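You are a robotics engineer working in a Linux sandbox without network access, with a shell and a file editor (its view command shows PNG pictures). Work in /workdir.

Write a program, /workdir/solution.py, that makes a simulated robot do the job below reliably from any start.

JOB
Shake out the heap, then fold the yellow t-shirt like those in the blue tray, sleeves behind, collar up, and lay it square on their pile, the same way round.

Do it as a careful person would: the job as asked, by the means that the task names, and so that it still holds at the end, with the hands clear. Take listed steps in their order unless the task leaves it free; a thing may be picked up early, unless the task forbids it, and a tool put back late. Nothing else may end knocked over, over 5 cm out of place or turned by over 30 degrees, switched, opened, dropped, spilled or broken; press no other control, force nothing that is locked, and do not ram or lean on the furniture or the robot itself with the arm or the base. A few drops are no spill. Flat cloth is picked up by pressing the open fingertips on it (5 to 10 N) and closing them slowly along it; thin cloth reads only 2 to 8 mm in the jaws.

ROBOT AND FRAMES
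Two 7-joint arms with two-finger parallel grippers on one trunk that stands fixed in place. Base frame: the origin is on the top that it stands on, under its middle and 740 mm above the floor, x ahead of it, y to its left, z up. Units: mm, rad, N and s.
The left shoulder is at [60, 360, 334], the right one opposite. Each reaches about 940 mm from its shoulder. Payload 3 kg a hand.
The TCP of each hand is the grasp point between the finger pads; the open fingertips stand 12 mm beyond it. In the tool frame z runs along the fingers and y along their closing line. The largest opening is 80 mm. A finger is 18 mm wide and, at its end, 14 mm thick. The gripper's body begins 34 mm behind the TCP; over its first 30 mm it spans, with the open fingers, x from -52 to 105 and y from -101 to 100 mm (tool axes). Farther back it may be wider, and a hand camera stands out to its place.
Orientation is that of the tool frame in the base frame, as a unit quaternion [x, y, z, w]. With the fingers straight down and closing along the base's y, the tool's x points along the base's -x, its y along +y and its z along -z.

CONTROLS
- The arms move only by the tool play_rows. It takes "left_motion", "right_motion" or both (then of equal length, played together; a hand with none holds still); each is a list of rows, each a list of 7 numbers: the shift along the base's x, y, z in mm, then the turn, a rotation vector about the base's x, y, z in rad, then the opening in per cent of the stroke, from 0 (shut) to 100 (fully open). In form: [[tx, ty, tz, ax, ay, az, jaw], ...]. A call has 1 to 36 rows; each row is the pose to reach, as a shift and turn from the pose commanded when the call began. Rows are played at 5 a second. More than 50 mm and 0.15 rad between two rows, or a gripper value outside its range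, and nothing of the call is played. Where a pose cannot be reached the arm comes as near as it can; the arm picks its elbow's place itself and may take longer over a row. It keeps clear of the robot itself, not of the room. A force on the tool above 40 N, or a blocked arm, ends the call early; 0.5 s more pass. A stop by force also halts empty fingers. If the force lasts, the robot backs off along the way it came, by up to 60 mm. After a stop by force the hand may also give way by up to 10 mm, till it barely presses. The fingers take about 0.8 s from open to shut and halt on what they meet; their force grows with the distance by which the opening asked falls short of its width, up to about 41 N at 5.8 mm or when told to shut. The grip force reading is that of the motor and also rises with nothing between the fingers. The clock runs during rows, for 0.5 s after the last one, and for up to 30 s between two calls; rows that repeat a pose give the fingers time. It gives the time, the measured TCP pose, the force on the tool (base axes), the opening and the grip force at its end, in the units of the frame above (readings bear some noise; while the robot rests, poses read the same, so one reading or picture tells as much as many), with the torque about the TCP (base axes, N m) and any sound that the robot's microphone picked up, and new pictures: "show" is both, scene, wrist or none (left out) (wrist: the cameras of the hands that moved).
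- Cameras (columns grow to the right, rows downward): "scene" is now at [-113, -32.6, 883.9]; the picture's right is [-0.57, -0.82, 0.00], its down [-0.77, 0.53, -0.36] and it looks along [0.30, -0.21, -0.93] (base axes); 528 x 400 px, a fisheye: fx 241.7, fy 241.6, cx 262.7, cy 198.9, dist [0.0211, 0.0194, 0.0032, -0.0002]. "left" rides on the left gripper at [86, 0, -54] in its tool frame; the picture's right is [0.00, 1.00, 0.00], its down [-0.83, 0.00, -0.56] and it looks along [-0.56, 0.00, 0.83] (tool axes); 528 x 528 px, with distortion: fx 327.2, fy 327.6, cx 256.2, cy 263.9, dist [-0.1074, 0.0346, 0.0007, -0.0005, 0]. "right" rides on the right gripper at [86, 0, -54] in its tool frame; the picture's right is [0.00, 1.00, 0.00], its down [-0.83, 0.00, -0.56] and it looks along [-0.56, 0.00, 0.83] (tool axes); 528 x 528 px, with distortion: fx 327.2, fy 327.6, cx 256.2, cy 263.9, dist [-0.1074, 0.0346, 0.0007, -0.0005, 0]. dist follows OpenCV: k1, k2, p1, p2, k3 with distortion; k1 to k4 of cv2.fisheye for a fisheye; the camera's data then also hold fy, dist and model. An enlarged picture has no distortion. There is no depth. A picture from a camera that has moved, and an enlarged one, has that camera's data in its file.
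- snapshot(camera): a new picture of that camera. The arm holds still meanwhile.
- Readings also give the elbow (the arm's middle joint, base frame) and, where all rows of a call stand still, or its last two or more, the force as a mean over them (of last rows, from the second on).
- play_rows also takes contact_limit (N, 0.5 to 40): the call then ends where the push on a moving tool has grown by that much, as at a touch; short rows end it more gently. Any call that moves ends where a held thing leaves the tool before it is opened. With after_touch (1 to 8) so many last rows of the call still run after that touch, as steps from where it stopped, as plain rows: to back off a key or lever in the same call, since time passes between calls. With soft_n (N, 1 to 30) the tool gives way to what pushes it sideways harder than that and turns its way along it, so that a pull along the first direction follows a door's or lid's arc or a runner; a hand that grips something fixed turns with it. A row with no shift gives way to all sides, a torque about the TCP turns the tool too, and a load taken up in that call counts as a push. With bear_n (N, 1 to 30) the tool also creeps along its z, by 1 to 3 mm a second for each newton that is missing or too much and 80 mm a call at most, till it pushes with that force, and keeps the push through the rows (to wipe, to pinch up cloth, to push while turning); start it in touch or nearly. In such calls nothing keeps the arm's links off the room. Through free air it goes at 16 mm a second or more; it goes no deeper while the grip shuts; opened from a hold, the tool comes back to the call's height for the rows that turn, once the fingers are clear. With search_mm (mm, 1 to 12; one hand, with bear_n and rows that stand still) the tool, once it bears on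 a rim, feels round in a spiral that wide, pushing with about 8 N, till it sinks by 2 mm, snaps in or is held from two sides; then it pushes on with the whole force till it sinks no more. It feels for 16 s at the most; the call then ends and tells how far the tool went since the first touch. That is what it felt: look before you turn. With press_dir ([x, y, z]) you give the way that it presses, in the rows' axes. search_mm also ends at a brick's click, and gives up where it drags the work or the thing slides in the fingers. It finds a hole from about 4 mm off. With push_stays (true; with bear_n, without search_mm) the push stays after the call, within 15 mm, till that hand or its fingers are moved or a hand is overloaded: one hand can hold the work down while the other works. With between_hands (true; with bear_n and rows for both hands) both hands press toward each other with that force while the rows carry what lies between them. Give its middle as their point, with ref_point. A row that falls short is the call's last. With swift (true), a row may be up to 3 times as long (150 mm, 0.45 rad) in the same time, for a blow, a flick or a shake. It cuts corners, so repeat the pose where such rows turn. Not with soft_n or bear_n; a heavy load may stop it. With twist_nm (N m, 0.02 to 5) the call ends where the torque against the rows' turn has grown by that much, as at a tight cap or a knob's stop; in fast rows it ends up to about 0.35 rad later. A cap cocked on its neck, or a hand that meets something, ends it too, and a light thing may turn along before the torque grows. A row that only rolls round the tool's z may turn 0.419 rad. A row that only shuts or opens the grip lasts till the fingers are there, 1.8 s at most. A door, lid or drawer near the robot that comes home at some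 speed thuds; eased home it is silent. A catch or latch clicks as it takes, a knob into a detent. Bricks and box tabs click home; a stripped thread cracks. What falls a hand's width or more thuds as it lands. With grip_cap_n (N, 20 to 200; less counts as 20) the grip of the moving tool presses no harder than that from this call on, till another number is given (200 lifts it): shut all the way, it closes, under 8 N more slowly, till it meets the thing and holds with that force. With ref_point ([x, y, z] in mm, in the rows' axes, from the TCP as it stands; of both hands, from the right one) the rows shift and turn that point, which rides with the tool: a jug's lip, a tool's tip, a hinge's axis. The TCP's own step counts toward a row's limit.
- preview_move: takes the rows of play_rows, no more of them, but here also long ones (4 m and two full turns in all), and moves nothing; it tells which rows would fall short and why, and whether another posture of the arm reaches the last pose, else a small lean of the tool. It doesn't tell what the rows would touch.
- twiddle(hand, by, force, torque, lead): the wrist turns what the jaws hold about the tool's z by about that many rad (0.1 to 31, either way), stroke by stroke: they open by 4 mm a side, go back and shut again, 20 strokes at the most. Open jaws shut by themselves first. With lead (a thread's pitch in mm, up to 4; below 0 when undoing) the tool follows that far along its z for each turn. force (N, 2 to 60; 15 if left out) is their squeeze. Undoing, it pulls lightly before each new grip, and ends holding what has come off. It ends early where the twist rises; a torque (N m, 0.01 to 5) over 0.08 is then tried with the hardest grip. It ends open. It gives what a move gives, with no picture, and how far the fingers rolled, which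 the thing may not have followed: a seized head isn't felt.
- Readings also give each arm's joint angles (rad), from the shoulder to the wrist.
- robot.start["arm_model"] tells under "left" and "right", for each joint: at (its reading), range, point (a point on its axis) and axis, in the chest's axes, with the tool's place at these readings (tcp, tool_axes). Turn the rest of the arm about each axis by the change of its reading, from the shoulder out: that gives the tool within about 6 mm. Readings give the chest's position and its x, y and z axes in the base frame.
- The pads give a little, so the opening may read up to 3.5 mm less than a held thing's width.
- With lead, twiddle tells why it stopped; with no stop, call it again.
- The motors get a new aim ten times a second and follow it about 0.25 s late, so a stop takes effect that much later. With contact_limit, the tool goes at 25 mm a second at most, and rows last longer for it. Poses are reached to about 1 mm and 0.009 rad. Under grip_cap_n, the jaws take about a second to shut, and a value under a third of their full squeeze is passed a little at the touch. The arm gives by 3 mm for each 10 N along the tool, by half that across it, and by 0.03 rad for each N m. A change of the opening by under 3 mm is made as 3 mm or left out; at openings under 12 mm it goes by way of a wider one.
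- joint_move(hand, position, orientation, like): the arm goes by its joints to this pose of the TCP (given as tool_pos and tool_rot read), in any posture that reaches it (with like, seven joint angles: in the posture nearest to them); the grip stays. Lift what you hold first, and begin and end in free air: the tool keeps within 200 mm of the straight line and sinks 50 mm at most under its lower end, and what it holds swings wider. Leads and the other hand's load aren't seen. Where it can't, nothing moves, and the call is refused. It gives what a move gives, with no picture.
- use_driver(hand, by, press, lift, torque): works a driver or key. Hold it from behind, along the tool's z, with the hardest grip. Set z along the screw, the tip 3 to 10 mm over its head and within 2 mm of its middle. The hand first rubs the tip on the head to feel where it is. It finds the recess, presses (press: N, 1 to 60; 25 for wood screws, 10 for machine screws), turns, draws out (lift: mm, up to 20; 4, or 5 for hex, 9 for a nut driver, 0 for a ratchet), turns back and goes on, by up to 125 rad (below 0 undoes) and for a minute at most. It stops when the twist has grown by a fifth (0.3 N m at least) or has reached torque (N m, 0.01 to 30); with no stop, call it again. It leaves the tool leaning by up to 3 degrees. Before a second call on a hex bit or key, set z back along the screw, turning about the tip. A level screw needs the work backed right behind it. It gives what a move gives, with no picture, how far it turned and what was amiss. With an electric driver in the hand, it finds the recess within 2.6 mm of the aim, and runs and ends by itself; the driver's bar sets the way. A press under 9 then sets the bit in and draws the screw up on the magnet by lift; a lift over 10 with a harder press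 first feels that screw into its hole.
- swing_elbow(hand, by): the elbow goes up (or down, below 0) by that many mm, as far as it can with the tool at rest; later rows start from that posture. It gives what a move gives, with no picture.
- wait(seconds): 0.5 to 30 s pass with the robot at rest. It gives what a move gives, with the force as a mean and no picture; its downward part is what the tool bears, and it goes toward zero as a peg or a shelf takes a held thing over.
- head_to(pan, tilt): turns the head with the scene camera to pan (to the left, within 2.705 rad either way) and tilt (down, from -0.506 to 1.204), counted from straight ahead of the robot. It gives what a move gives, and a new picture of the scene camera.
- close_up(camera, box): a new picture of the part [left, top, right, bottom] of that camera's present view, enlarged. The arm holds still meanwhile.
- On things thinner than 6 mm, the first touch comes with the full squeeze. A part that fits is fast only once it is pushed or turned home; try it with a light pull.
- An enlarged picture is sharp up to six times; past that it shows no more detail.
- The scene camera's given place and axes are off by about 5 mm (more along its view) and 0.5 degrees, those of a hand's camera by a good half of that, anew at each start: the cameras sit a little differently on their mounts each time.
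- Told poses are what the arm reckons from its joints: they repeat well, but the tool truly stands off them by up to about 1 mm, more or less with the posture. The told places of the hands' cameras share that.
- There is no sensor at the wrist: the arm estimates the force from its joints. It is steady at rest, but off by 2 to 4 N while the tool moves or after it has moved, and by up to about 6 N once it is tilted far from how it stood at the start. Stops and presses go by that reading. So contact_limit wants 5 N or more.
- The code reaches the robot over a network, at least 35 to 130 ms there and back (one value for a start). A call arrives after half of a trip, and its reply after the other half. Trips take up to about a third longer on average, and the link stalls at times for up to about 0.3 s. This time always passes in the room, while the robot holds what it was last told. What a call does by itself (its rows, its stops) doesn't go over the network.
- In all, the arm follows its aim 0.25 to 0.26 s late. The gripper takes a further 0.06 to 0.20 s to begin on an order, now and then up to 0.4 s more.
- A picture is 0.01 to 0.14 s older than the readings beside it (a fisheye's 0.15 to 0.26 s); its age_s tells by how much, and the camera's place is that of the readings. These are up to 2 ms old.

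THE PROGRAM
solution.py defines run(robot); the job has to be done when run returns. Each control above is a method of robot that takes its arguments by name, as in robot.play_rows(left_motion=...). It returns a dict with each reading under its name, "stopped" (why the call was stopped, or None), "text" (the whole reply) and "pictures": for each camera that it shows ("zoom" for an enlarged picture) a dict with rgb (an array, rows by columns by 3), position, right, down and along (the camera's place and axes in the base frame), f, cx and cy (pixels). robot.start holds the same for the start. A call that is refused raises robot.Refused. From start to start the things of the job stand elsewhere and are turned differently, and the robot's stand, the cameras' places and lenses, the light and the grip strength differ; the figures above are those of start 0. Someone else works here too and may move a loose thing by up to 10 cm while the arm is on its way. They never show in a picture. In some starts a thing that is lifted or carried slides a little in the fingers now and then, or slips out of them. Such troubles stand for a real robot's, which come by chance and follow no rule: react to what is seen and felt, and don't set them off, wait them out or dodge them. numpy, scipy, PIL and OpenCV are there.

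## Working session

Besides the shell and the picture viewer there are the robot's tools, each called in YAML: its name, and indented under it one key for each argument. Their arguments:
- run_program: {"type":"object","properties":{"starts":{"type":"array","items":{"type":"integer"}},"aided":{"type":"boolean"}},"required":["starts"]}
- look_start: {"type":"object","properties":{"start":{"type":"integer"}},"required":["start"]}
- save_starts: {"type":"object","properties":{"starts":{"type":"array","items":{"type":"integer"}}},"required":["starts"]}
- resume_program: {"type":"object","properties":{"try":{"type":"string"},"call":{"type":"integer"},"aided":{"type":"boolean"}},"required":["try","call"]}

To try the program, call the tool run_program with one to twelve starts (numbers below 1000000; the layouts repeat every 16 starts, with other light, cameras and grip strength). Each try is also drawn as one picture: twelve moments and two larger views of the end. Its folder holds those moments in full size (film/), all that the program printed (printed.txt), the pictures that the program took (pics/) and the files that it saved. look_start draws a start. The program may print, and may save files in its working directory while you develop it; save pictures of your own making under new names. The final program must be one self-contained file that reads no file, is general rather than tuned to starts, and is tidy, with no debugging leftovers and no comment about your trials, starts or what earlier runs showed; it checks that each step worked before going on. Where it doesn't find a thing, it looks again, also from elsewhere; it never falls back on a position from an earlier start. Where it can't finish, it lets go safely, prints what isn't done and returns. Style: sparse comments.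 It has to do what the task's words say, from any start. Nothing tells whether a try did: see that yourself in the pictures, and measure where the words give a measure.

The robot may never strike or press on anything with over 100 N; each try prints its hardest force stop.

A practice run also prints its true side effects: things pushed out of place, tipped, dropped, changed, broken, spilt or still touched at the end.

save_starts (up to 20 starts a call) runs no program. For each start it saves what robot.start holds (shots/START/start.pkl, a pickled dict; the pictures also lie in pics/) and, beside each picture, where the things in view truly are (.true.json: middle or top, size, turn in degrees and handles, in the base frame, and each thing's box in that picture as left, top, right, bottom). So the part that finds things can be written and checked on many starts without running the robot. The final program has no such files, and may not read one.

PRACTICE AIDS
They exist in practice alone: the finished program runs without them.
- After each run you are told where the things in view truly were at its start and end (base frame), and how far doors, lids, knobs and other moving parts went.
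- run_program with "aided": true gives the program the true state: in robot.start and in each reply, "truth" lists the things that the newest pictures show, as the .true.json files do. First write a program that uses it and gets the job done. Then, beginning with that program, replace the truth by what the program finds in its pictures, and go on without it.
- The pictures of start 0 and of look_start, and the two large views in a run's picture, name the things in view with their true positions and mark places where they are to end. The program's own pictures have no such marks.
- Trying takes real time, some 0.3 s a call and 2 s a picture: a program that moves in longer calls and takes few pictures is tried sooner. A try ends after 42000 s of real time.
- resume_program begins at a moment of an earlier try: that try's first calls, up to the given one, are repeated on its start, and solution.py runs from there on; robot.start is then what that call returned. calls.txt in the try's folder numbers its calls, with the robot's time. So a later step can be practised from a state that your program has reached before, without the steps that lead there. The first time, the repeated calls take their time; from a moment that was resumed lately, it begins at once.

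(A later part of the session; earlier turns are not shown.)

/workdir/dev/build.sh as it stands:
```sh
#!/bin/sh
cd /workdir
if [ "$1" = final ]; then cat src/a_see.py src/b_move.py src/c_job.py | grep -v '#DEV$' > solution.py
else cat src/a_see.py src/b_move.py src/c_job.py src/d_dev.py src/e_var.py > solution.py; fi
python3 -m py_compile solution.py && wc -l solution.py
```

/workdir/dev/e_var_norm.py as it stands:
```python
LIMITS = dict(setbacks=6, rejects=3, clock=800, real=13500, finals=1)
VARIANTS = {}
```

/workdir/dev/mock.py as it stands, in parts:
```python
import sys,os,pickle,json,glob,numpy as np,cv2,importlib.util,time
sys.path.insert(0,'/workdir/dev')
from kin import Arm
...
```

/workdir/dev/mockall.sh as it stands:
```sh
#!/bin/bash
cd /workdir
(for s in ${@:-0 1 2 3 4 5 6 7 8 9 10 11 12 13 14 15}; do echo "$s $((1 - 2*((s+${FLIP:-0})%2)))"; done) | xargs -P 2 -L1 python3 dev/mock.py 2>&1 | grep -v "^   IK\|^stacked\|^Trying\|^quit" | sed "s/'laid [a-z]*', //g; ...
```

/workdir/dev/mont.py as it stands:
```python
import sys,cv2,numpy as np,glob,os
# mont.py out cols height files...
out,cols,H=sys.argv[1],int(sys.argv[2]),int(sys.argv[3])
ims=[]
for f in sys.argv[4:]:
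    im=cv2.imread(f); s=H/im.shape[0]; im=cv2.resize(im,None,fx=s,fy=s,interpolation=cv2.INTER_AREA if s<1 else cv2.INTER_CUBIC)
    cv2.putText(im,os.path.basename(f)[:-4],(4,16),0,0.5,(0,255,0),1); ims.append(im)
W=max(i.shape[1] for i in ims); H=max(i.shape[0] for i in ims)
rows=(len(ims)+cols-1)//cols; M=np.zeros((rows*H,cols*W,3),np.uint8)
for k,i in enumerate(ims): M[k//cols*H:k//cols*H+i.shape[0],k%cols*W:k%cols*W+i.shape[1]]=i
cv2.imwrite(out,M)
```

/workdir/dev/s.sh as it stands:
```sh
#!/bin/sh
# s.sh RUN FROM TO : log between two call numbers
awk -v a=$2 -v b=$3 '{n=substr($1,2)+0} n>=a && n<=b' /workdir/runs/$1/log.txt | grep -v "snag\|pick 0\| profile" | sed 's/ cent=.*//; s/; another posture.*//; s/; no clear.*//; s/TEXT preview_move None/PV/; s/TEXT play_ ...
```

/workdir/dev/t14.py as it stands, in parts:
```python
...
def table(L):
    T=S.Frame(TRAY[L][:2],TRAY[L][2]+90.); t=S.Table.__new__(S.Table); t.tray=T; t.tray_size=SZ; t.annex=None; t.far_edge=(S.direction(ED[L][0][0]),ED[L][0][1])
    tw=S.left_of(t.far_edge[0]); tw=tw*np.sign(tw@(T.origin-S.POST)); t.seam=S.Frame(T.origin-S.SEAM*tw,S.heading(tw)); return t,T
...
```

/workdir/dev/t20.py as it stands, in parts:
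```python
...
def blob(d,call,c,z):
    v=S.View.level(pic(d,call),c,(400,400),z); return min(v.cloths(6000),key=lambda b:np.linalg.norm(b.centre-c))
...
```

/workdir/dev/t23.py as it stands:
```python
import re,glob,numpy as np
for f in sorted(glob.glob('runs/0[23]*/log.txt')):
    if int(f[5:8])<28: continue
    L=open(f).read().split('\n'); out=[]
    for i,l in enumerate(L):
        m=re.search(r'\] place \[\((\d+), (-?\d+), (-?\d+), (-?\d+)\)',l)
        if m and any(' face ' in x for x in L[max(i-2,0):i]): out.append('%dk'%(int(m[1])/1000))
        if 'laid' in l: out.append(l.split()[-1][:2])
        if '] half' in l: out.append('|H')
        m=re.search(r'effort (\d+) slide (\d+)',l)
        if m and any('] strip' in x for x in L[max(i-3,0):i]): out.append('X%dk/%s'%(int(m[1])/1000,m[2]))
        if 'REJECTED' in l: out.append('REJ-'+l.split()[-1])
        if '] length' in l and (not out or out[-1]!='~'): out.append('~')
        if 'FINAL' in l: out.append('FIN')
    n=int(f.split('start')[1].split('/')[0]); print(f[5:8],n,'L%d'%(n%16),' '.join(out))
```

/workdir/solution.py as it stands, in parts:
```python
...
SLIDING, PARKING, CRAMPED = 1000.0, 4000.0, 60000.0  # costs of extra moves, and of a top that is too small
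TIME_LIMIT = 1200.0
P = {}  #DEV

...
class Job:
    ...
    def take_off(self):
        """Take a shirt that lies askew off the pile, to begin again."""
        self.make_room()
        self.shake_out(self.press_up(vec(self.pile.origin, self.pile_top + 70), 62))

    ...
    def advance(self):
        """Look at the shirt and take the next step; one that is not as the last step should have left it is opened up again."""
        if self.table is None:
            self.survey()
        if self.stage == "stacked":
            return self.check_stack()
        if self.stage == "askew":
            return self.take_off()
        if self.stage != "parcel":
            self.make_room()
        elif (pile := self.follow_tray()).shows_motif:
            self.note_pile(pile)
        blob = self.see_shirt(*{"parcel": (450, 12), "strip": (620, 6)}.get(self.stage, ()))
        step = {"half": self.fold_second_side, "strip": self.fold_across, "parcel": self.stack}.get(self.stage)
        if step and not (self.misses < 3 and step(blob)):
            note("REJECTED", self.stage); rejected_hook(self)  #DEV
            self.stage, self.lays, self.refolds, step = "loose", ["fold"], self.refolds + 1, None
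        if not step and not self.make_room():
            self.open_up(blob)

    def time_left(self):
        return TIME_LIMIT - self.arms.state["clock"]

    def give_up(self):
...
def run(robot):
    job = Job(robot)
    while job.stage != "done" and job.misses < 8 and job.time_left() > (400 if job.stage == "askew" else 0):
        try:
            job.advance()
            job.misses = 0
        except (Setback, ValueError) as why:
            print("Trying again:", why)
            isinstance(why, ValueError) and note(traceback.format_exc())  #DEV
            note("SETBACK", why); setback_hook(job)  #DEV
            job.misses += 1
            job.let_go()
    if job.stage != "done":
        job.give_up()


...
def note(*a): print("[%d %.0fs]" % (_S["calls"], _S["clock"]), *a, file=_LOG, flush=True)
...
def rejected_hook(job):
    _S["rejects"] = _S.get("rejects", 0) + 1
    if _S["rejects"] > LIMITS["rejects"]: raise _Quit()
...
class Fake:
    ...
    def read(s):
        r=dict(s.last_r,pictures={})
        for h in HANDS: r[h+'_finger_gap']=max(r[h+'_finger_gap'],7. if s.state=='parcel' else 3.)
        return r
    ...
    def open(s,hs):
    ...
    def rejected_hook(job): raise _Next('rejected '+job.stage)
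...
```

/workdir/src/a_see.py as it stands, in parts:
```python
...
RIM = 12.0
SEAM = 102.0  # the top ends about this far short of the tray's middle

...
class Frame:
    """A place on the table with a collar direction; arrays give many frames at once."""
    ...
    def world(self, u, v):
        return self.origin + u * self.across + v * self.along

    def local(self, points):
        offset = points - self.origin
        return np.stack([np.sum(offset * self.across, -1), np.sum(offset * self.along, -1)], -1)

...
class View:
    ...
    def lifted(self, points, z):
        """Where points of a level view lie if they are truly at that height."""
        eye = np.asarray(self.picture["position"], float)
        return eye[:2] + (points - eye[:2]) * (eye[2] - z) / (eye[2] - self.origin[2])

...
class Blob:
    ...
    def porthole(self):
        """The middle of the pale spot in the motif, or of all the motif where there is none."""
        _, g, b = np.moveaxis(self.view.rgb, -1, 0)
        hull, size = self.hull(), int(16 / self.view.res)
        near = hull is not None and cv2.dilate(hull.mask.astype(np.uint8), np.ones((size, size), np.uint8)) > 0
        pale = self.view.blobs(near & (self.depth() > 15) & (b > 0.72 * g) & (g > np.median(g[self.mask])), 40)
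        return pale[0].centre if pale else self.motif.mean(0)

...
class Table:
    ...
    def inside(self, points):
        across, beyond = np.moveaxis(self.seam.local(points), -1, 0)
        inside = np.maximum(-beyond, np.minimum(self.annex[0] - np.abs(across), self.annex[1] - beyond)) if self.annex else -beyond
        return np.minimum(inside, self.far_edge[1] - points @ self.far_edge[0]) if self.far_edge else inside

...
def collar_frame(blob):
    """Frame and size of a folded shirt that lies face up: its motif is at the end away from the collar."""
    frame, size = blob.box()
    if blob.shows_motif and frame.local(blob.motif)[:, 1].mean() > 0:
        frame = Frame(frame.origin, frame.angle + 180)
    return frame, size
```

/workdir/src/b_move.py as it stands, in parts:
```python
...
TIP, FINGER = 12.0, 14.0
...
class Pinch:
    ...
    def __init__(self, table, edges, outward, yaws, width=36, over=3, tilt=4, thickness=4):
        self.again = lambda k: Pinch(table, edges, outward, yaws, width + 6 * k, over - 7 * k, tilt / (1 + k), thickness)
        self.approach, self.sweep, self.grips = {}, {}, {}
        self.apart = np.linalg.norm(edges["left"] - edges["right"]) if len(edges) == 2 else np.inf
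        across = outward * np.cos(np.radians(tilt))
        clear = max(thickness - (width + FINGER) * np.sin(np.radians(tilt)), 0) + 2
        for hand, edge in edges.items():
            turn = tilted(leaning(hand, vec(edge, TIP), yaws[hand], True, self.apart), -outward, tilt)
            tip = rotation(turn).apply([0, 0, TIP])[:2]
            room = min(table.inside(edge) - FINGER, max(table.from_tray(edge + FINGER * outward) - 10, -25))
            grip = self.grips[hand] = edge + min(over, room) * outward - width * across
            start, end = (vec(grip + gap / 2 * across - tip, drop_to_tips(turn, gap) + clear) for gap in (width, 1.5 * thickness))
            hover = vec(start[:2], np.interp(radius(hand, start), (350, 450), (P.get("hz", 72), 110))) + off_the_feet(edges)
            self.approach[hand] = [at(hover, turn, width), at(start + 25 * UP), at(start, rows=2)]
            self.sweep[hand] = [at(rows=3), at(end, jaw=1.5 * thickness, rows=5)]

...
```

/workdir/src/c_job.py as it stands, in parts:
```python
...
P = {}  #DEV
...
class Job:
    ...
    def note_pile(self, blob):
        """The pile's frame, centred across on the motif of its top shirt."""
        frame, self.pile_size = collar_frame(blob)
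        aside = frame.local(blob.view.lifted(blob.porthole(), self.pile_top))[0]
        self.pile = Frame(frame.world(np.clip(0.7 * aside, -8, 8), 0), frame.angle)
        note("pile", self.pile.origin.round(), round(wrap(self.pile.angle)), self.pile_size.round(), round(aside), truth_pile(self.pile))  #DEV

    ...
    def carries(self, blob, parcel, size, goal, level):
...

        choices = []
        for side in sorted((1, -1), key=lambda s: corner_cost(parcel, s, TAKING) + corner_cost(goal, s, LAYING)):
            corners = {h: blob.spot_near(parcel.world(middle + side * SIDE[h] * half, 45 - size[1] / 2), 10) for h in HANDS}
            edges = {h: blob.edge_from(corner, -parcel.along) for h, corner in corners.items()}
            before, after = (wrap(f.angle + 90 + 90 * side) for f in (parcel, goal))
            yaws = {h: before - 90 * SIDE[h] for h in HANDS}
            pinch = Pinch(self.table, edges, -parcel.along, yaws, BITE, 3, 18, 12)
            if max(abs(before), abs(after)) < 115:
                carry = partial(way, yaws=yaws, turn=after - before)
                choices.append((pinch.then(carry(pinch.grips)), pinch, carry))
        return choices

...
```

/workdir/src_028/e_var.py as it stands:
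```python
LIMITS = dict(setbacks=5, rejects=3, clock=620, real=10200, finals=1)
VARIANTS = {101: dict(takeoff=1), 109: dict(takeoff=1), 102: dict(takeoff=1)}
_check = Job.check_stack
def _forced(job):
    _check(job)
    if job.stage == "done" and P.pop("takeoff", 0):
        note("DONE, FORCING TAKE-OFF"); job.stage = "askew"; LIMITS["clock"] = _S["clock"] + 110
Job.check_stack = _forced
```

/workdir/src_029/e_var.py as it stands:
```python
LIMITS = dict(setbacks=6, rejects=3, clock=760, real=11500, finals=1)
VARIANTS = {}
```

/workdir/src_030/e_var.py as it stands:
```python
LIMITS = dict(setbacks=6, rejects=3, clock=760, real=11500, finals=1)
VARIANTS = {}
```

```bash
cd /workdir; cp dev/e_var_norm.py src/e_var.py; dev/build.sh; cd dev; python3 t14.py 3 4 2 9 0 15 2>&1 | grep -v "^   t" | cut -c1-150
```

```text
1903 solution.py
L 3 nostack [22693, 21088] times 0.7 0.1 [array([ 410., -444.])]
L3 w1 cost 32334 [535. 221.] 60 side 1734 cross 4904 slide 0 dock 39540 (32912) at [ 410. -444.] 46 park 17172 [470. 170.] -30 1.7
L3 w-1 cost 30753 [ 246. -125.] -140 side 4702 cross 12128 slide 0 dock 33161 (32912) at [ 410. -444.] 46 park 11368 [470. 170.] -35 1.5
L 4 nostack [30018, 26314] times 0.7 0.1 [array([ 406., -439.])]
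L4 w1 cost 39502 [432. 249.] 80 side 3695 cross 3754 slide 30 dock 30946 (29752) at [ 406. -439.] 44 park 16235 [440. 170.] -25 1.8
L4 w-1 cost 35908 [150.   0.] -180 side 2937 cross 9217 slide 0 dock 30288 (29752) at [ 406. -439.] 44 park 14798 [440. 140.] 15 1.6
L 2 nostack [30172, 28111] times 0.7 0.1 [array([747., 453.])]
L2 w1 cost 39420 [492. -29.] -80 side 6518 cross 1327 slide 120 dock 41528 (1709) at [650. 230.] 137 park 6978 [440.  80.] 130 1.6
L2 w-1 cost 38033 [219.   5.] -150 side 11078 cross 4733 slide 0 dock 141834 (4411) at [530. 140.] -13 park 8979 [410.  50.] 75 1.7
L 9 nostack [11996, 11580] times 0.7 0.1 [array([835., 428.])]
L9 w1 cost 20754 [ 420. -130.] -90 side 3428 cross 2317 slide 120 dock 2252 (1381) at [650. 260.] 133 park 5921 [440.  50.] 90 1.7
L9 w-1 cost 21195 [239. -35.] -150 side 5167 cross 1972 slide 0 dock 130935 (3619) at [500. 110.] 43 park 8066 [440.  20.] 90 1.6
L 0 nostack [116042, 99964] times 0.7 0.1 [array([550., 160.]), array([654.,  53.]), array([ 319., -270.])]
L0 w1 cost 32016 [ 440. -130.] -90 side 1544 cross 4197 slide 0 dock 4948 (1875) at [ 440. -130.] 92 park 6974 [590. 140.] 135 1.4
L0 w-1 cost 21601 [286. 225.] 140 side 179 cross 9436 slide 0 dock 81705 (1875) at [ 440. -130.] 92 park 6618 [530. 170.] -40 1.5
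L 15 nostack [243686, 187175] times 0.6 0.1 [array([531., 117.]), array([589.,  57.]), array([ 280., -242.])]
L15 w1 cost 51039 [614. 245.] 40 side 3180 cross 14019 slide 0 dock 99059 (97608) at [ 280. -242.] 132 park 9947 [560. 170.] 130 1.5
L15 w-1 cost 41510 [234.  16.] -160 side 4452 cross 7250 slide 30 dock 66038 (1897) at [ 410. -100.] 102 park 8299 [500. 200.] -25 1.5
```

View /workdir/view/m.png

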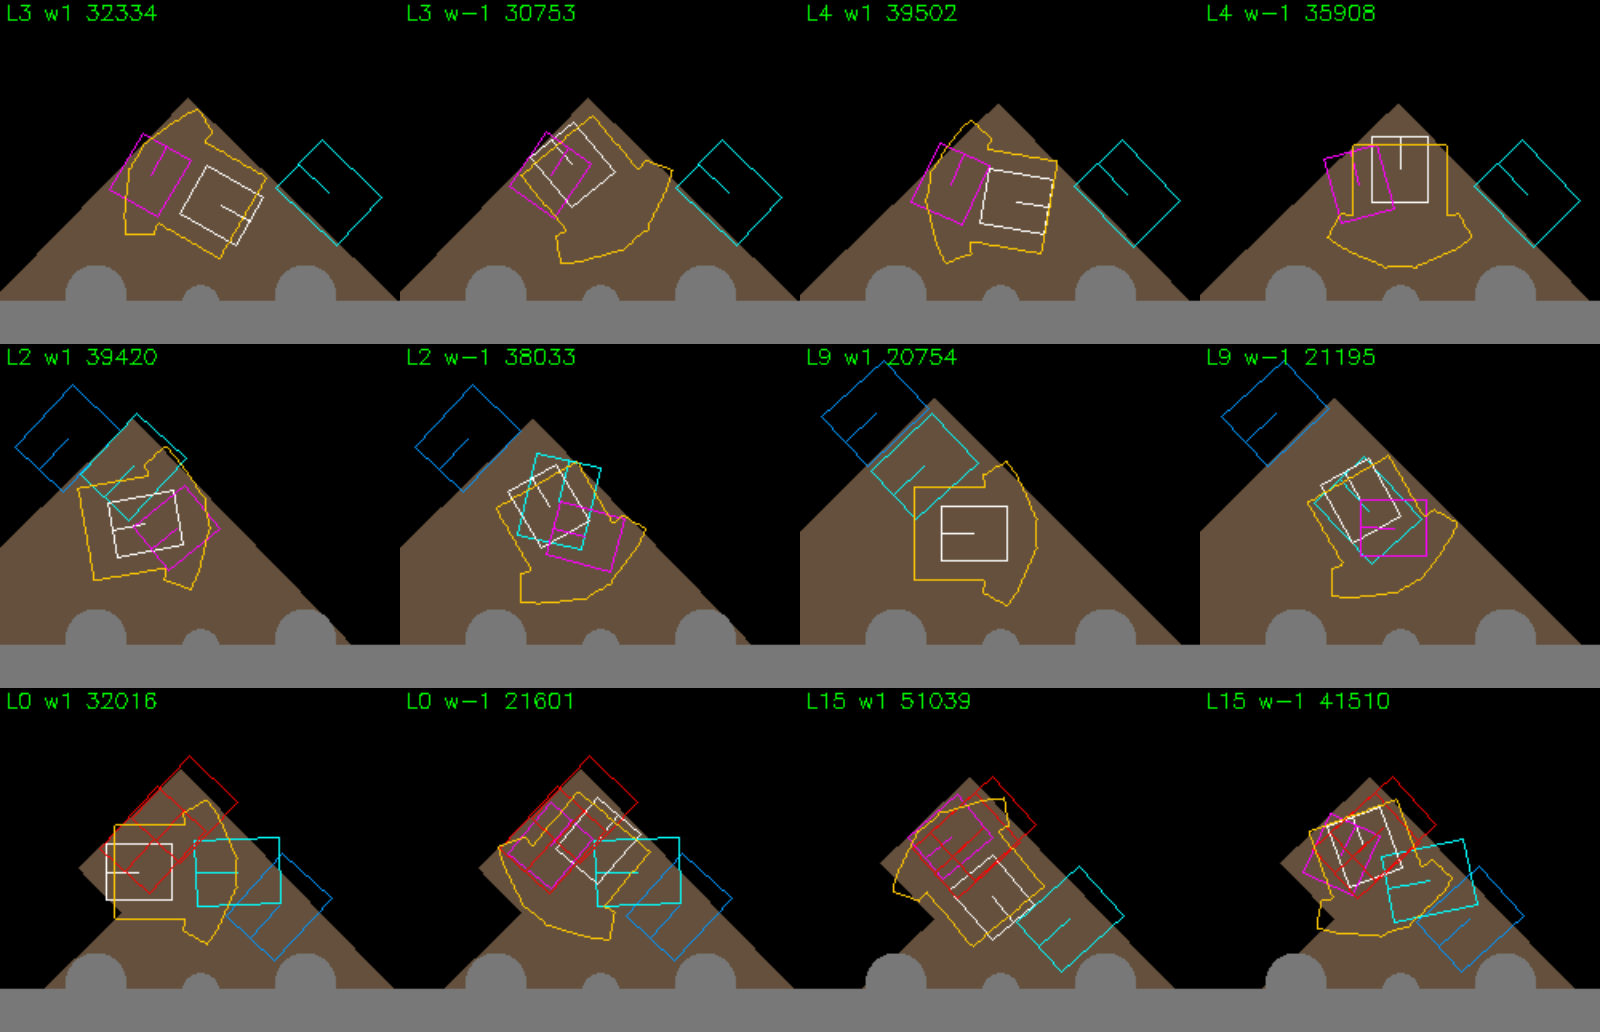

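```bash
cd /workdir; python3 dev/t23.py | cut -c1-190; echo; for f in runs/0{28,29,30}_start*/log.txt; do echo "$(echo $f | cut -d/ -f2) $(grep -h "effort" $f | awk '{printf "%d ", $4/1000}') | $(grep -h SETBACK $f | cut -d' ' -f4-9 | tr '\n' ';')"; done | cut -c1-200
```

```text
028 101 L5 ~ si 8k he |H X3k/120 FIN ~ si
028 102 L6 ~ si si si 8k he |H X4k/120 FIN ~ si 14k
028 105 L9 ~ si 16k he 24k sh |H X10k/120 FIN
028 106 L10 ~ 6k sh 3k he |H X2k/60 FIN
028 107 L11 ~ si 22k he |H X12k/120 REJ-parcel ~ 39k sh 45k he |H X22k/0 FIN
028 109 L13 ~ si 3k he |H X2k/90 FIN ~ 4k sh |H
028 110 L14 ~ si si si 5k sh 3k he |H X2k/60 FIN
028 95 L15 ~ 53k sh |H X31k/30 FIN
028 96 L0 ~ si 15k sh |H X17k/0 FIN
028 97 L1 ~ si 15k sh |H X9k/0 FIN
028 98 L2 ~ si si 38k sh si 44k he |H X24k/90 REJ-strip ~ si 40k sh ~ 40k sh 37k sh 45k he |H X26k/90
028 99 L3 ~ si si si 17k he |H X11k/120 FIN
029 128 L0 ~ si 16k sh 25k he 16k sh |H X17k/0 FIN
029 130 L2 ~ si 40k sh si 41k sh |H X13k/120 FIN
029 132 L4 ~ 36k sh si 36k he |H X18k/30 REJ-parcel ~
029 134 L6 ~ 14k sh |H REJ-strip si si ~ si 14k sh 16k he |H
029 136 L8 ~ 33k sh 35k he 27k sh |H X21k/0 REJ-parcel ~ si 27k sh
029 137 L9 ~ si si si si si 21k sh 24k he |H X19k/60
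029 138 L10 ~ 3k sh |H X3k/0 REJ-parcel ~ si 6k 3k he |H
029 139 L11 ~ 32k sh 34k he |H X21k/0 FIN
029 140 L12 ~ si si 20k he 36k sh |H X20k/30 FIN ~
029 142 L14 ~ si 4k sh 7k he |H X4k/90 FIN
029 143 L15 ~ si 37k sh 29k 30k he 36k sh |H X12k/90 REJ-parcel
029 146 L2 ~ 42k sh si 42k sh si 57k he 43k sh 42k he |H X15k/120
030 144 L0 ~ si 16k sh |H X19k/0 FIN
030 147 L3 ~ si si si si si 39k sh 23k he |H X11k/120 FIN
030 148 L4 ~ si si 36k sh 21k he |H X12k/120 FIN
030 149 L5 ~ 15k sh |H X9k/30 FIN
030 150 L6 ~ si si 18k he si 15k sh |H X15k/30 REJ-parcel si si 16k sh |H X13k/30
030 152 L8 ~ si si si 37k he 29k sh |H X23k/0 REJ-parcel ~ 34k sh 36k he |H REJ-half si 35k
030 153 L9 ~ si 15k he |H X10k/120 FIN
030 154 L10 ~ si 4k he |H X3k/60 REJ-parcel ~ si si si 5k sh |H X5k/0 REJ-strip ~
030 156 L12 ~ 37k sh 42k he |H X26k/30 FIN
030 158 L14 ~ si 6k sh 8k he si 6k 4k he |H X3k/60 REJ-parcel ~
030 159 L15 ~ 49k sh 35k he 49k sh |H X45k/0 REJ-strip ~
030 162 L2 ~ si 45k sh si si 41k he 46k sh |H X13k/120 FIN
031 109 L13 ~ 3k
031 137 L9 ~ 28k |H X17k/60 FIN 22k |H X10k/90 FIN 17k |H X12k/120
031 140 L12 ~ 45k |H X27k/30 FIN 35k |H X20k/30 FIN 24k |H X13k/120
031 142 L14 ~ 9k |H X4k/90 FIN 7k |H X8k/30 FIN 4k |H X3k/90 FIN 5k |H X5k/0
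031 144 L0 ~ 35k |H X20k/30 REJ-parcel 19k |H REJ-half 19k |H REJ-half 33k |H REJ-half 35k |H REJ-half 19k |H REJ-half 19k |H REJ-half 33k |H REJ-half 35k 19k
031 148 L4 ~ 34k |H X19k/30 REJ-parcel 23k |H X11k/120 FIN 31k |H X29k/0 X15k/0
031 150 L6 ~ 14k |H X13k/0 FIN 11k |H X4k/120 FIN 15k |H X20k/30
031 152 L8 ~ 32k |H REJ-strip 22k |H X11k/120 FIN 29k |H X24k/0 FIN 41k |H
031 154 L10 ~ 5k |H X7k/0
031 159 L15 ~ 73k 49k 52k |H X47k/0 FIN 74k |H X36k/30
031 162 L2 ~ 45k 41k 53k 44k |H X13k/120 FIN 45k 41k 53k 43k |H X12k/120
031 99 L3 ~ 20k |H X11k/120 FIN 27k |H REJ-strip 38k 29k |H REJ-half 20k |H X11k/120

028_start101 9 1 9 3  | 
028_start102 5 2 5 4  | 
028_start105 1 6 1 10  | 
028_start106 0 0 0 2  | a pose was out of reach;
028_start107 11 4 10 12 10 3 0 3 22  | a pose was out of reach;
028_start109 1 1 1 2 0 0 0  | a pose was out of reach;
028_start110 0 0 0 2  | 
028_start95 5 0 6 31  | stopped in row 4 (right hand):;
028_start96 0 3 0 17  | 
028_start97 0 4 0 9  | stopped in row 4 (left hand):;
028_start98 0 12 0 24 8 28 0 36 0 9 0 26  | 
028_start99 4 1 4 11  | 
029_start128 0 7 0 9 0 4 0 17  | 
029_start130 1 19 2 13  | 
029_start132 0 1 0 18  | the hands did not get all;the hands did not get all;the hands did not get all;
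029_start134 7 0 7 0 1 0  | 
029_start136 8 6 0 6 21  | 
029_start137 0 7 0 19  | 
029_start138 0 0 0 3 0 0 0  | play_rows was refused: row 1 steps;
029_start139 0 2 0 21  | 
029_start140 7 0 7 20  | the hands did not get all;
029_start142 0 0 0 4  | 
029_start143 1 7 1 12  | a pose was out of reach;play_rows was refused: row 1 steps;
029_start146 14 0 21 0 15  | 
030_start144 0 3 0 19  | 
030_start147 9 8 7 11  | a pose was out of reach;
030_start148 10 4 10 12  | 
030_start149 7 0 7 9  | 
030_start150 0 8 0 15 0 8 0 13  | the cloth could not be pinched;
030_start152 1 2 1 23 8 6 0 4  | stopped in row 3 (left hand):;
030_start153 1 2 1 10  | a pose was out of reach;
030_start154 0 0 0 3 0 0 0 5  | 
030_start156 0 2 0 26  | 
030_start158 0 1 0 3  | a pose was out of reach;stopped in row 15 (left hand):;the lowest tip was not caught;
030_start159 5 0 5 45  | stopped in row 5 (right hand):;the shirt was not found;the shirt was not found;the shirt was not found;the shirt was not found;the shirt was not found;the shirt was not found;
030_start162 7 13 11 21 11 13  | 
```

```bash
cd /workdir; sed -n 20,26p runs/030_start162/calls.txt | cut -c1-300; ls runs/030_start162/pics | wc -l; ls runs/030_start162/pics | tail -4; cat runs/030_start162/printed.txt | head; cat runs/030_start162/pics/$(ls runs/030_start162/pics | grep json | tail -1) | head -c 600; ls -la runs/030_start162 | grep -v "png\|pkl"; grep -n "def draw_strip" -A 20 src/c_job.py
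```

```text
20 33.5 s play_rows
21 35.7 s play_rows
22 37.0 s play_rows
23 39.6 s play_rows
24 39.7 s snapshot
25 40.8 s play_rows
26 40.9 s snapshot
130
316_scene.json
316_scene.png
317_zoom.json
317_zoom.png
{"position": [-85.4, 0.1, 900.3], "right": [0.0002, -1.0, 0.0], "down": [-0.8146, -0.0002, -0.58], "along": [0.58, 0.0001, -0.8146], "f": 1638.8, "cx": 918.6, "cy": 515.7, "age_s": 0.232}total 15120
drwxr-xr-x   4 agent agent    4096 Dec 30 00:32 .
drwxr-xr-x 169 agent agent    4096 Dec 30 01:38 ..
-rw-r--r--   1 agent agent    6035 Jan  1  1970 calls.txt
drwxr-xr-x   2 agent agent    4096 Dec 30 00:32 film
-rw-r--r--   1 agent agent   45443 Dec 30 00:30 log.txt
drwxr-xr-x   2 agent agent    4096 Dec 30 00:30 pics
-rw-r--r--   1 agent agent       0 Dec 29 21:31 printed.txt
-rw-r--r--   1 agent agent  103146 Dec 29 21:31 solution.py
791:    def draw_strip(self, strip, frame):
792-        """Draw the strip along by its hem, so that its collar end comes within reach."""
793-        edges = share_out(*(strip.edge_from(frame.world(u, 0), -frame.along) for u in (-70, 70)))
794-        pinch = Pinch(self.table, edges, -frame.along, back_to_back(edges), over=8, tilt=8, thickness=7)
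795-        choices = []
796-        for distance in (110, 80, 50):
797-            ends = {h: vec(grip - distance * frame.along, 26) for h, grip in pinch.grips.items()}
798-            pull = {h: [at(vec(pinch.grips[h], 30)), at(end, leaning(h, end, back_to_back(edges)[h], True, pinch.apart))] for h, end in ends.items()}
799-            if min(self.table.room(end[:2]) for end in ends.values()) > 25:
800-                choices.append((pinch.then(pull), pull))
801-        choice = self.get_set(choices, NEARLY)
802-        if choice:
803-            self.pinch(pinch)
804-            self.arms.move(choice[1], 30.0)
805-            self.release(40, -25 * frame.along)
806-        return bool(choice)
807-
808-    # Stacking
809-
810-    def stack(self, blob):
811-        """Lay the folded shirt on the pile, or first make one of the moves that bring both within reach of both hands."""
```

```bash
cd /workdir; W=220 dev/s.sh 031_start99 196 206
```

```text
[196 340s]   mv 1465 r [390,-11,544] F[0,0,1] g49.9 q[0.3,-0.0,0.5,1.5,0.0,2.0,0.0]
[196 340s] strip [339. 426.] 0.77
[196 340s] REJECTED strip
[196 340s] HYB 7 shoulders -1 from 152 t 70 shifts 0 FAIL rejected strip @strip ['strip:stopped in row 2 (left hand): the force on th']
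[197 340s]   mv 1468 l [520,400,384] F[1,0,-1] g49.4 q[-0.1,-0.3,-0.0,2.3,-0.0,1.2,-0.6]
[198 341s]   mv 1470 r [390,-11,547] F[0,0,1] g49.9 q[0.3,-0.0,0.5,1.5,0.0,2.0,-0.0]
[199 342s]   mv 1472 l [520,400,384] F[1,0,-1] g49.4 q[-0.1,-0.3,-0.0,2.3,-0.0,1.2,-0.6]
[200 343s]   mv 1475 r [390,-12,548] F[0,0,0] g49.9 q[0.3,-0.0,0.5,1.5,0.0,2.0,0.0]
[201 344s]   mv 1479 l [520,400,380] F[0,-1,0] g49.4 q[-0.1,-0.3,-0.0,2.3,0.0,1.2,-0.6] r [520,-399,380] F[1,0,1] g49.9 q[-0.1,-0.3,-0.0,2.3,0.0,1.2,-0.6]
[202 346s]   mv 1486 l [540,158,504] F[1,-1,1] g0.0 q[0.2,-0.2,0.1,1.8,0.2,1.4,-1.3] r [540,-158,504] F[1,1,0] g0.0 q[0.2,-0.2,0.1,1.8,0.2,1.4,-1.3]
[202 346s] face 0
[202 346s] place [(38388,400,200,90),(42087,400,-140,-90)]
[203 346s]   PV left hand : row 12,13,14,15,16,17 (row 12: the arm would meet the other arm; short by 33.0 mm and 0.105 rad
[204 346s] pick 1 of 10
[205 352s]   mv 1511 l [558,278,488] F[0,-1,0] g0.0 q[1.4,-0.4,-1.0,1.9,-0.4,1.5,-2.7] r [243,278,489] F[0,1,1] g0.0 q[0.8,0.5,0.7,1.1,-0.3,1.6,1.4]
[206 355s]   mv 1518 l [558,278,488] F[0,-1,0] g0.0 q[1.5,-0.4,-1.1,1.9,-0.4,1.5,-2.7] r [242,277,487] F[0,2,0] g0.0 q[0.8,0.5,0.7,1.1,-0.3,1.6,1.4]
```

```bash
cd /workdir; cat > dev/e7.py <<'E'
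import sys; sys.path.insert(0,'/workdir/dev'); from ed import *
sub(A,"SEAM = 102.0 ","SEAM = 96.0 ")
sub(B,"room = min(table.inside(edge) - FINGER, ","room = min(table.inside(edge) - FINGER - 6, ")
sub(B,'(P.get("hz", 72), 110)','(72, 110)')
sub(C,'''        """The pile's frame, centred across on the motif of its top shirt."""
        frame, self.pile_size = collar_frame(blob)
        aside = frame.local(blob.view.lifted(blob.porthole(), self.pile_top))[0]
        self.pile = Frame(frame.world(np.clip(0.7 * aside, -8, 8), 0), frame.angle)
''','''        """The pile's frame, centred across on the motif of its top shirt, unless other cloth runs into its outline."""
        frame, size = collar_frame(blob)
        aside = frame.local(blob.view.lifted(blob.porthole(), self.pile_top))[0]
        if self.table is None or np.abs(size - self.pile_size).max() < 12:
            self.pile, self.pile_size = Frame(frame.world(np.clip(0.7 * aside, -8, 8), 0), frame.angle), size
''')
sub(C,"if max(abs(before), abs(after)) < 115:","if max(abs(before), abs(after)) < 135:")
E
python3 dev/e7.py && dev/build.sh && time dev/mockall.sh
```

```text
1904 solution.py
== 1 -1 t=241 [set NONE of 0 least inf slack 00, park [440 80] -100, slide [ 500 -220] 32, lay [ 500 -220] 32, END]
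== 0 1 t=262 [set NONE of 0 least inf slack 00, park [500 170] -20, slide [ 440 -130] 92, lay [ 439 -129] 92, END]
== 3 -1 t=224 [set NONE of 0 least inf slack 00, park [560 110] 130, slide [ 410 -100] 121, lay [ 412 -100] 121, END]
== 2 1 t=231 [set NONE of 0 least inf slack 00, park [440 20] 90, slide [590 290] 137, lay [590 290] 137, END]
== 4 1 t=223 [set NONE of 0 least inf slack 00, park [440 110] 15, slide [ 440 -160] 29, lay [ 440 -160] 29, END]
== 5 -1 t=205 [set NONE of 0 least inf slack 00, slide [560 320] 152, lay [560 320] 152, END]
== 7 -1 t=205 [set NONE of 0 least inf slack 00, slide [560 260] 166, lay [561 261] 166, END]
== 6 1 t=232 [set NONE of 0 least inf slack 00, park [440 50] 90, slide [650 260] 137, lay [650 260] 137, END]
== 8 1 t=226 [set NONE of 0 least inf slack 00, park [560 110] 135, slide [380 -70] 124, lay [382 -70] 124, END]
== 9 -1 t=198 [set NONE of 0 least inf slack 00, slide [560 320] 152, lay [560 320] 152, END]
== 11 -1 t=223 [set NONE of 0 least inf slack 00, park [560 80] 130, slide [ 410 -100] 121, lay [ 412 -100] 121, END]
== 10 1 t=242 [set NONE of 0 least inf slack 00, park [440 50] 90, slide [620 290] 138, lay [620 291] 138, END]
== 13 -1 t=193 [set NONE of 0 least inf slack 00, slide [590 290] 149, lay [590 291] 149, END]
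== 12 1 t=227 [set NONE of 0 least inf slack 00, park [530 110] 135, slide [ 380 -100] 122, lay [ 382 -100] 122, END]
== 14 1 t=245 [set NONE of 0 least inf slack 00, park [440 50] 90, slide [620 290] 138, lay [620 291] 138, END]
== 15 -1 t=257 [set NONE of 0 least inf slack 00, park [590 110] 125, slide [ 440 -100] 117, lay [ 439 -100] 117, END]
real	2m33.293s
user	4m38.279s
sys	0m16.079s
```

```bash
cd /workdir; dev/build.sh final; python3 -m pyflakes solution.py 2>&1 | head; grep -n "note(\|peek(\|keep(\|draw(\|_hook\|P\.get\|_S\[\|#DEV" solution.py | head; awk 'length>140' solution.py | wc -l; awk 'length>140{print NR": "length}' solution.py | tr '\n' ' '; python3 - <<'E'
import ast,re
src=open('/workdir/solution.py').read(); t=ast.parse(src)
names=[n.name for n in ast.walk(t) if isinstance(n,(ast.FunctionDef,ast.ClassDef))]
for n in set(names):
    if len(re.findall(r'\b'+n+r'\b',src))<2 and not n.startswith('__'): print('unused def',n)
for f in ast.walk(t):
    if isinstance(f,ast.FunctionDef):
        st={n.id for n in ast.walk(f) if isinstance(n,ast.Name) and isinstance(n.ctx,ast.Store)}|{a.arg for a in f.args.args}
        ld={n.id for n in ast.walk(f) if isinstance(n,ast.Name) and isinstance(n.ctx,ast.Load)}
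        u=st-ld-{'_','self'}
        if u: print(f.name,u)
st={n.attr for n in ast.walk(t) if isinstance(n,ast.Attribute) and isinstance(n.ctx,ast.Store)}; ld={n.attr for n in ast.walk(t) if isinstance(n,ast.Attribute) and isinstance(n.ctx,ast.Load)}
print('attrs',st-ld)
g={n.id for s in t.body if isinstance(s,ast.Assign) for n in ast.walk(s) if isinstance(n,ast.Name) and isinstance(n.ctx,ast.Store)}|{(a.asname or a.name) for s in t.body if isinstance(s,(ast.Import,ast.ImportFrom)) for a in s.names}
allld={n.id for n in ast.walk(t) if isinstance(n,ast.Name) and isinstance(n.ctx,ast.Load)}
print('globals',g-allld)
import builtins
defined=g|set(names)|{n.id for n in ast.walk(t) if isinstance(n,ast.Name) and isinstance(n.ctx,ast.Store)}|{a.arg for n in ast.walk(t) if isinstance(n,ast.arguments) for a in n.args+n.kwonlyargs+[x for x in (n.vararg,n.kwarg) if x]}|{h.name for h in ast.walk(t) if isinstance(h,ast.ExceptHandler)}|set(dir(builtins))
print('undefined',allld-defined)
E
```

```text
1762 solution.py
python3.13: No module named pyflakes
5
1133: 143 1329: 141 1378: 144 1515: 149 1707: 142 attrs set()
globals set()
undefined set()
```

```bash
cd /workdir; for f in runs/0{28,29,30}_start*/log.txt; do grep -B12 "REJECTED" $f | grep "\] parcel\|\] strip \[\|\] half\|REJECTED\|SETBACK" | sed "s|^|$(echo $f | cut -d/ -f2) |" | cut -c1-130; done
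```

```text
028_start107 [160 226s] parcel [209. 229.] 0.87 [-11. -34.] at [383.  95.] -103 3012
028_start107 [160 226s] REJECTED parcel
028_start98 [200 303s] REJECTED strip
029_start132 [249 352s] REJECTED parcel
029_start134 [93 127s] strip [208. 441.] 0.88
029_start134 [93 127s] REJECTED strip
029_start136 [146 213s] parcel [191. 187.] 0.83 [ 3. 10.] at [563. -64.] -40 2808
029_start136 [146 213s] REJECTED parcel
029_start138 [104 174s] parcel [190. 193.] 0.92 [ 9. 28.] at [641.  11.] -1 2644
029_start138 [104 174s] REJECTED parcel
029_start143 [265 370s] parcel [220. 231.] 0.86 [  8. -18.] at [526. 235.] 140 2392
029_start143 [265 370s] REJECTED parcel
030_start150 [280 400s] parcel [209. 240.] 0.86 [ -4. -16.] at [472.  53.] 116 2100
030_start150 [280 400s] REJECTED parcel
030_start152 [206 294s] REJECTED parcel
030_start152 [304 436s] half -34.0 -16.0 -14.0 intact 10.0 v -431.0 1.0 [ 4. -1.] 0
030_start152 [313 445s] REJECTED half
030_start154 [120 214s] parcel [186. 206.] 0.93 [-19. -19.] at [375.  12.] 171 872
030_start154 [120 214s] REJECTED parcel
030_start154 [292 481s] REJECTED strip
030_start158 [231 345s] parcel [180. 202.] 0.93 [  8. -45.] at [384.  -9.] 171 2152
030_start158 [231 345s] REJECTED parcel
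030_start159 [179 232s] REJECTED strip
```

```bash
cd /workdir; for r in 029_start136 029_start138 030_start154 030_start158 028_start107 029_start134; do ls runs/$r | grep "strip\|parcel" | head -2 | sed "s|^|runs/$r/|"; done > /tmp/l.txt; cat /tmp/l.txt | tr '\n' ' '; python3 dev/mont.py view/m.png 6 260 $(cat /tmp/l.txt)
```

```text
runs/029_start136/d21_strip.png runs/029_start136/d22_parcel.png runs/029_start138/d12_strip.png runs/029_start138/d13_parcel.png runs/030_start154/d15_strip.png runs/030_start154/d16_parcel.png runs/030_start158/d31_strip.png runs/030_start158/d33_parcel.png runs/028_start107/d15_strip.png runs/028_start107/d16_parcel.png runs/029_start134/d12_strip.png 
```

View /workdir/view/m.png

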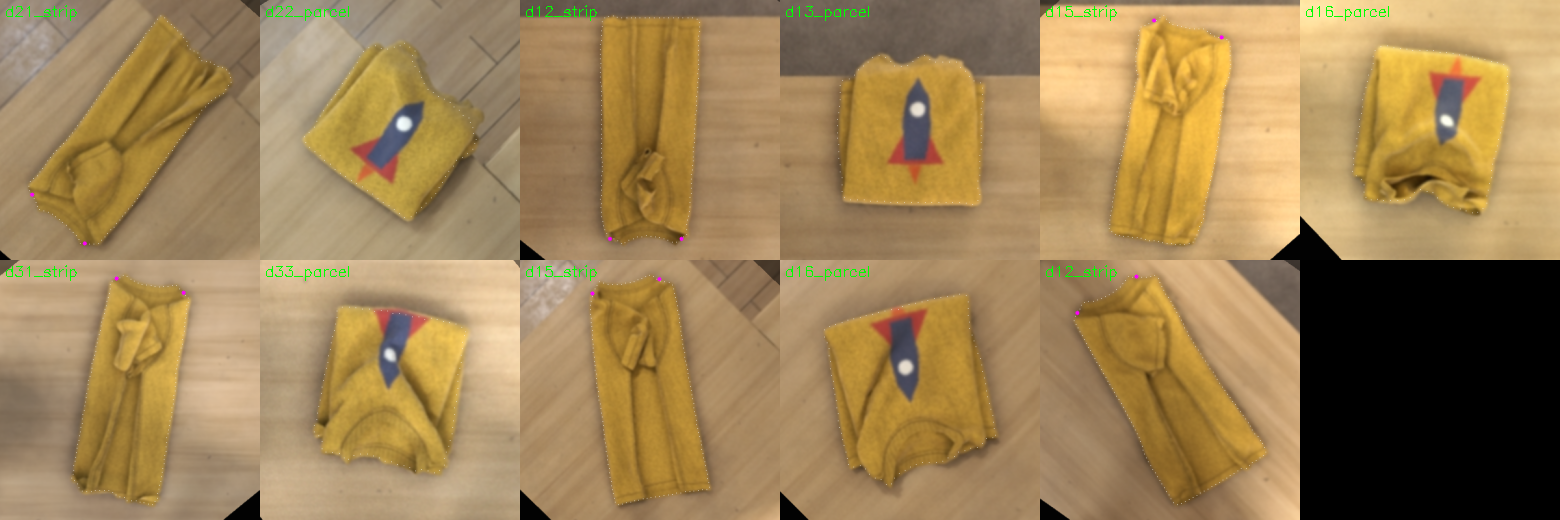

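```bash
cd /workdir; cat > dev/e8.py <<'E'
import sys; sys.path.insert(0,'/workdir/dev'); from ed import *
sub(C,"TIME_LIMIT = 1200.0\n",'TIME_LIMIT, LATEST = 1300.0, {"askew": 850.0, "loose": 1080.0}  # seconds; a new beginning needs time to be finished\n')
sub(C,'''    def time_left(self):
        return TIME_LIMIT - self.arms.state["clock"]
''','''    def goes_on(self):
        return self.stage != "done" and self.misses < 8 and self.arms.state["clock"] < LATEST.get(self.stage, TIME_LIMIT)
''')
sub(C,'''    while job.stage != "done" and job.misses < 8 and job.time_left() > (400 if job.stage == "askew" else 0):''','''    while job.goes_on():''')
sub(C,'''            note("REJECTED", self.stage); rejected_hook(self)  #DEV
''','''            note("REJECTED", self.stage); rejected_hook(self)  #DEV
            print("Opening the shirt up again: it cannot be finished as it lies.")
''')
sub(C,'''        """Take a shirt that lies askew off the pile, to begin again."""
''','''        print("Taking the shirt off the pile again: it does not lie square.")
''')
E
python3 dev/e8.py; grep -n "TIME_LIMIT\|time_left" dev/*.py src/*.py | grep -v "^dev/e" ; dev/build.sh final; awk 'length>134{print NR": "$0}' solution.py
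```

```text
src/c_job.py:10:TIME_LIMIT, LATEST = 1300.0, {"askew": 850.0, "loose": 1080.0}  # seconds; a new beginning needs time to be finished
src/c_job.py:1038:        return self.stage != "done" and self.misses < 8 and self.arms.state["clock"] < LATEST.get(self.stage, TIME_LIMIT)
1763 solution.py
801:         cost += pair_cost(*hands, z) + (z == 0) * sum(10 * lack(table.inside(place), 10) + 2 * table.crowding(place) for place in hands)
850:         return side_fold_cost(table, shirts(frames)) + np.min([cross_fold_cost(table, shirts(frames), slide) for slide in SLIDES[::2]], 0)
863:         grip = Frame(tray.world(side * (size[0] / 2 - inward), ahead - size[1] / 2), tray.angle + (180 if ahead > inward else -90 * side))
1133:         view = View(self.arms.call("snapshot", camera=hand)["pictures"][hand], self.arms.place(hand) + 9 * x, [y, z], (-70, -22), (70, 8), 1.0)
1177:                            at(vec(arms.place(h)[:2] - aside, 110)), at(vec(arms.place(h)[:2], 170), jaw=44), at()] for h in hooked}, BRISK)
1329:             for hand, (behind, z) in product(HANDS, ((depth + 20, depth + 90), (depth + 40, depth + 35), (depth - 40, depth - 35), (0, 24))):
1378:         outline = [(s * (half + u), v, weight) for s in (1, -1) for u, v, weight in ((20, 20, 2), (60, -150, 1), (30, -310, 2), (0, -420, 0.3))]
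1399:         grips = [(cost + self.awkwardness(a, b) + (part == last) * (4 if part == "side" else 12), part, a, b) for cost, part, a, b in grips]
1515:             pull = {h: [at(vec(pinch.grips[h], 30)), at(end, leaning(h, end, back_to_back(edges)[h], True, pinch.apart))] for h, end in ends.items()}
1582:                 paths[hand].append(at(place, leaning(hand, place, yaws[hand] + frame.angle - parcel.angle, z < level + 100, 2 * half)))
1707:                 arms.move({holder: [at(vec(spot, 560), (-60 * SIDE[holder], -20, 0)), at(vec(spot, 110), (-60 * SIDE[holder], 0, 0))]}, BRISK)
```

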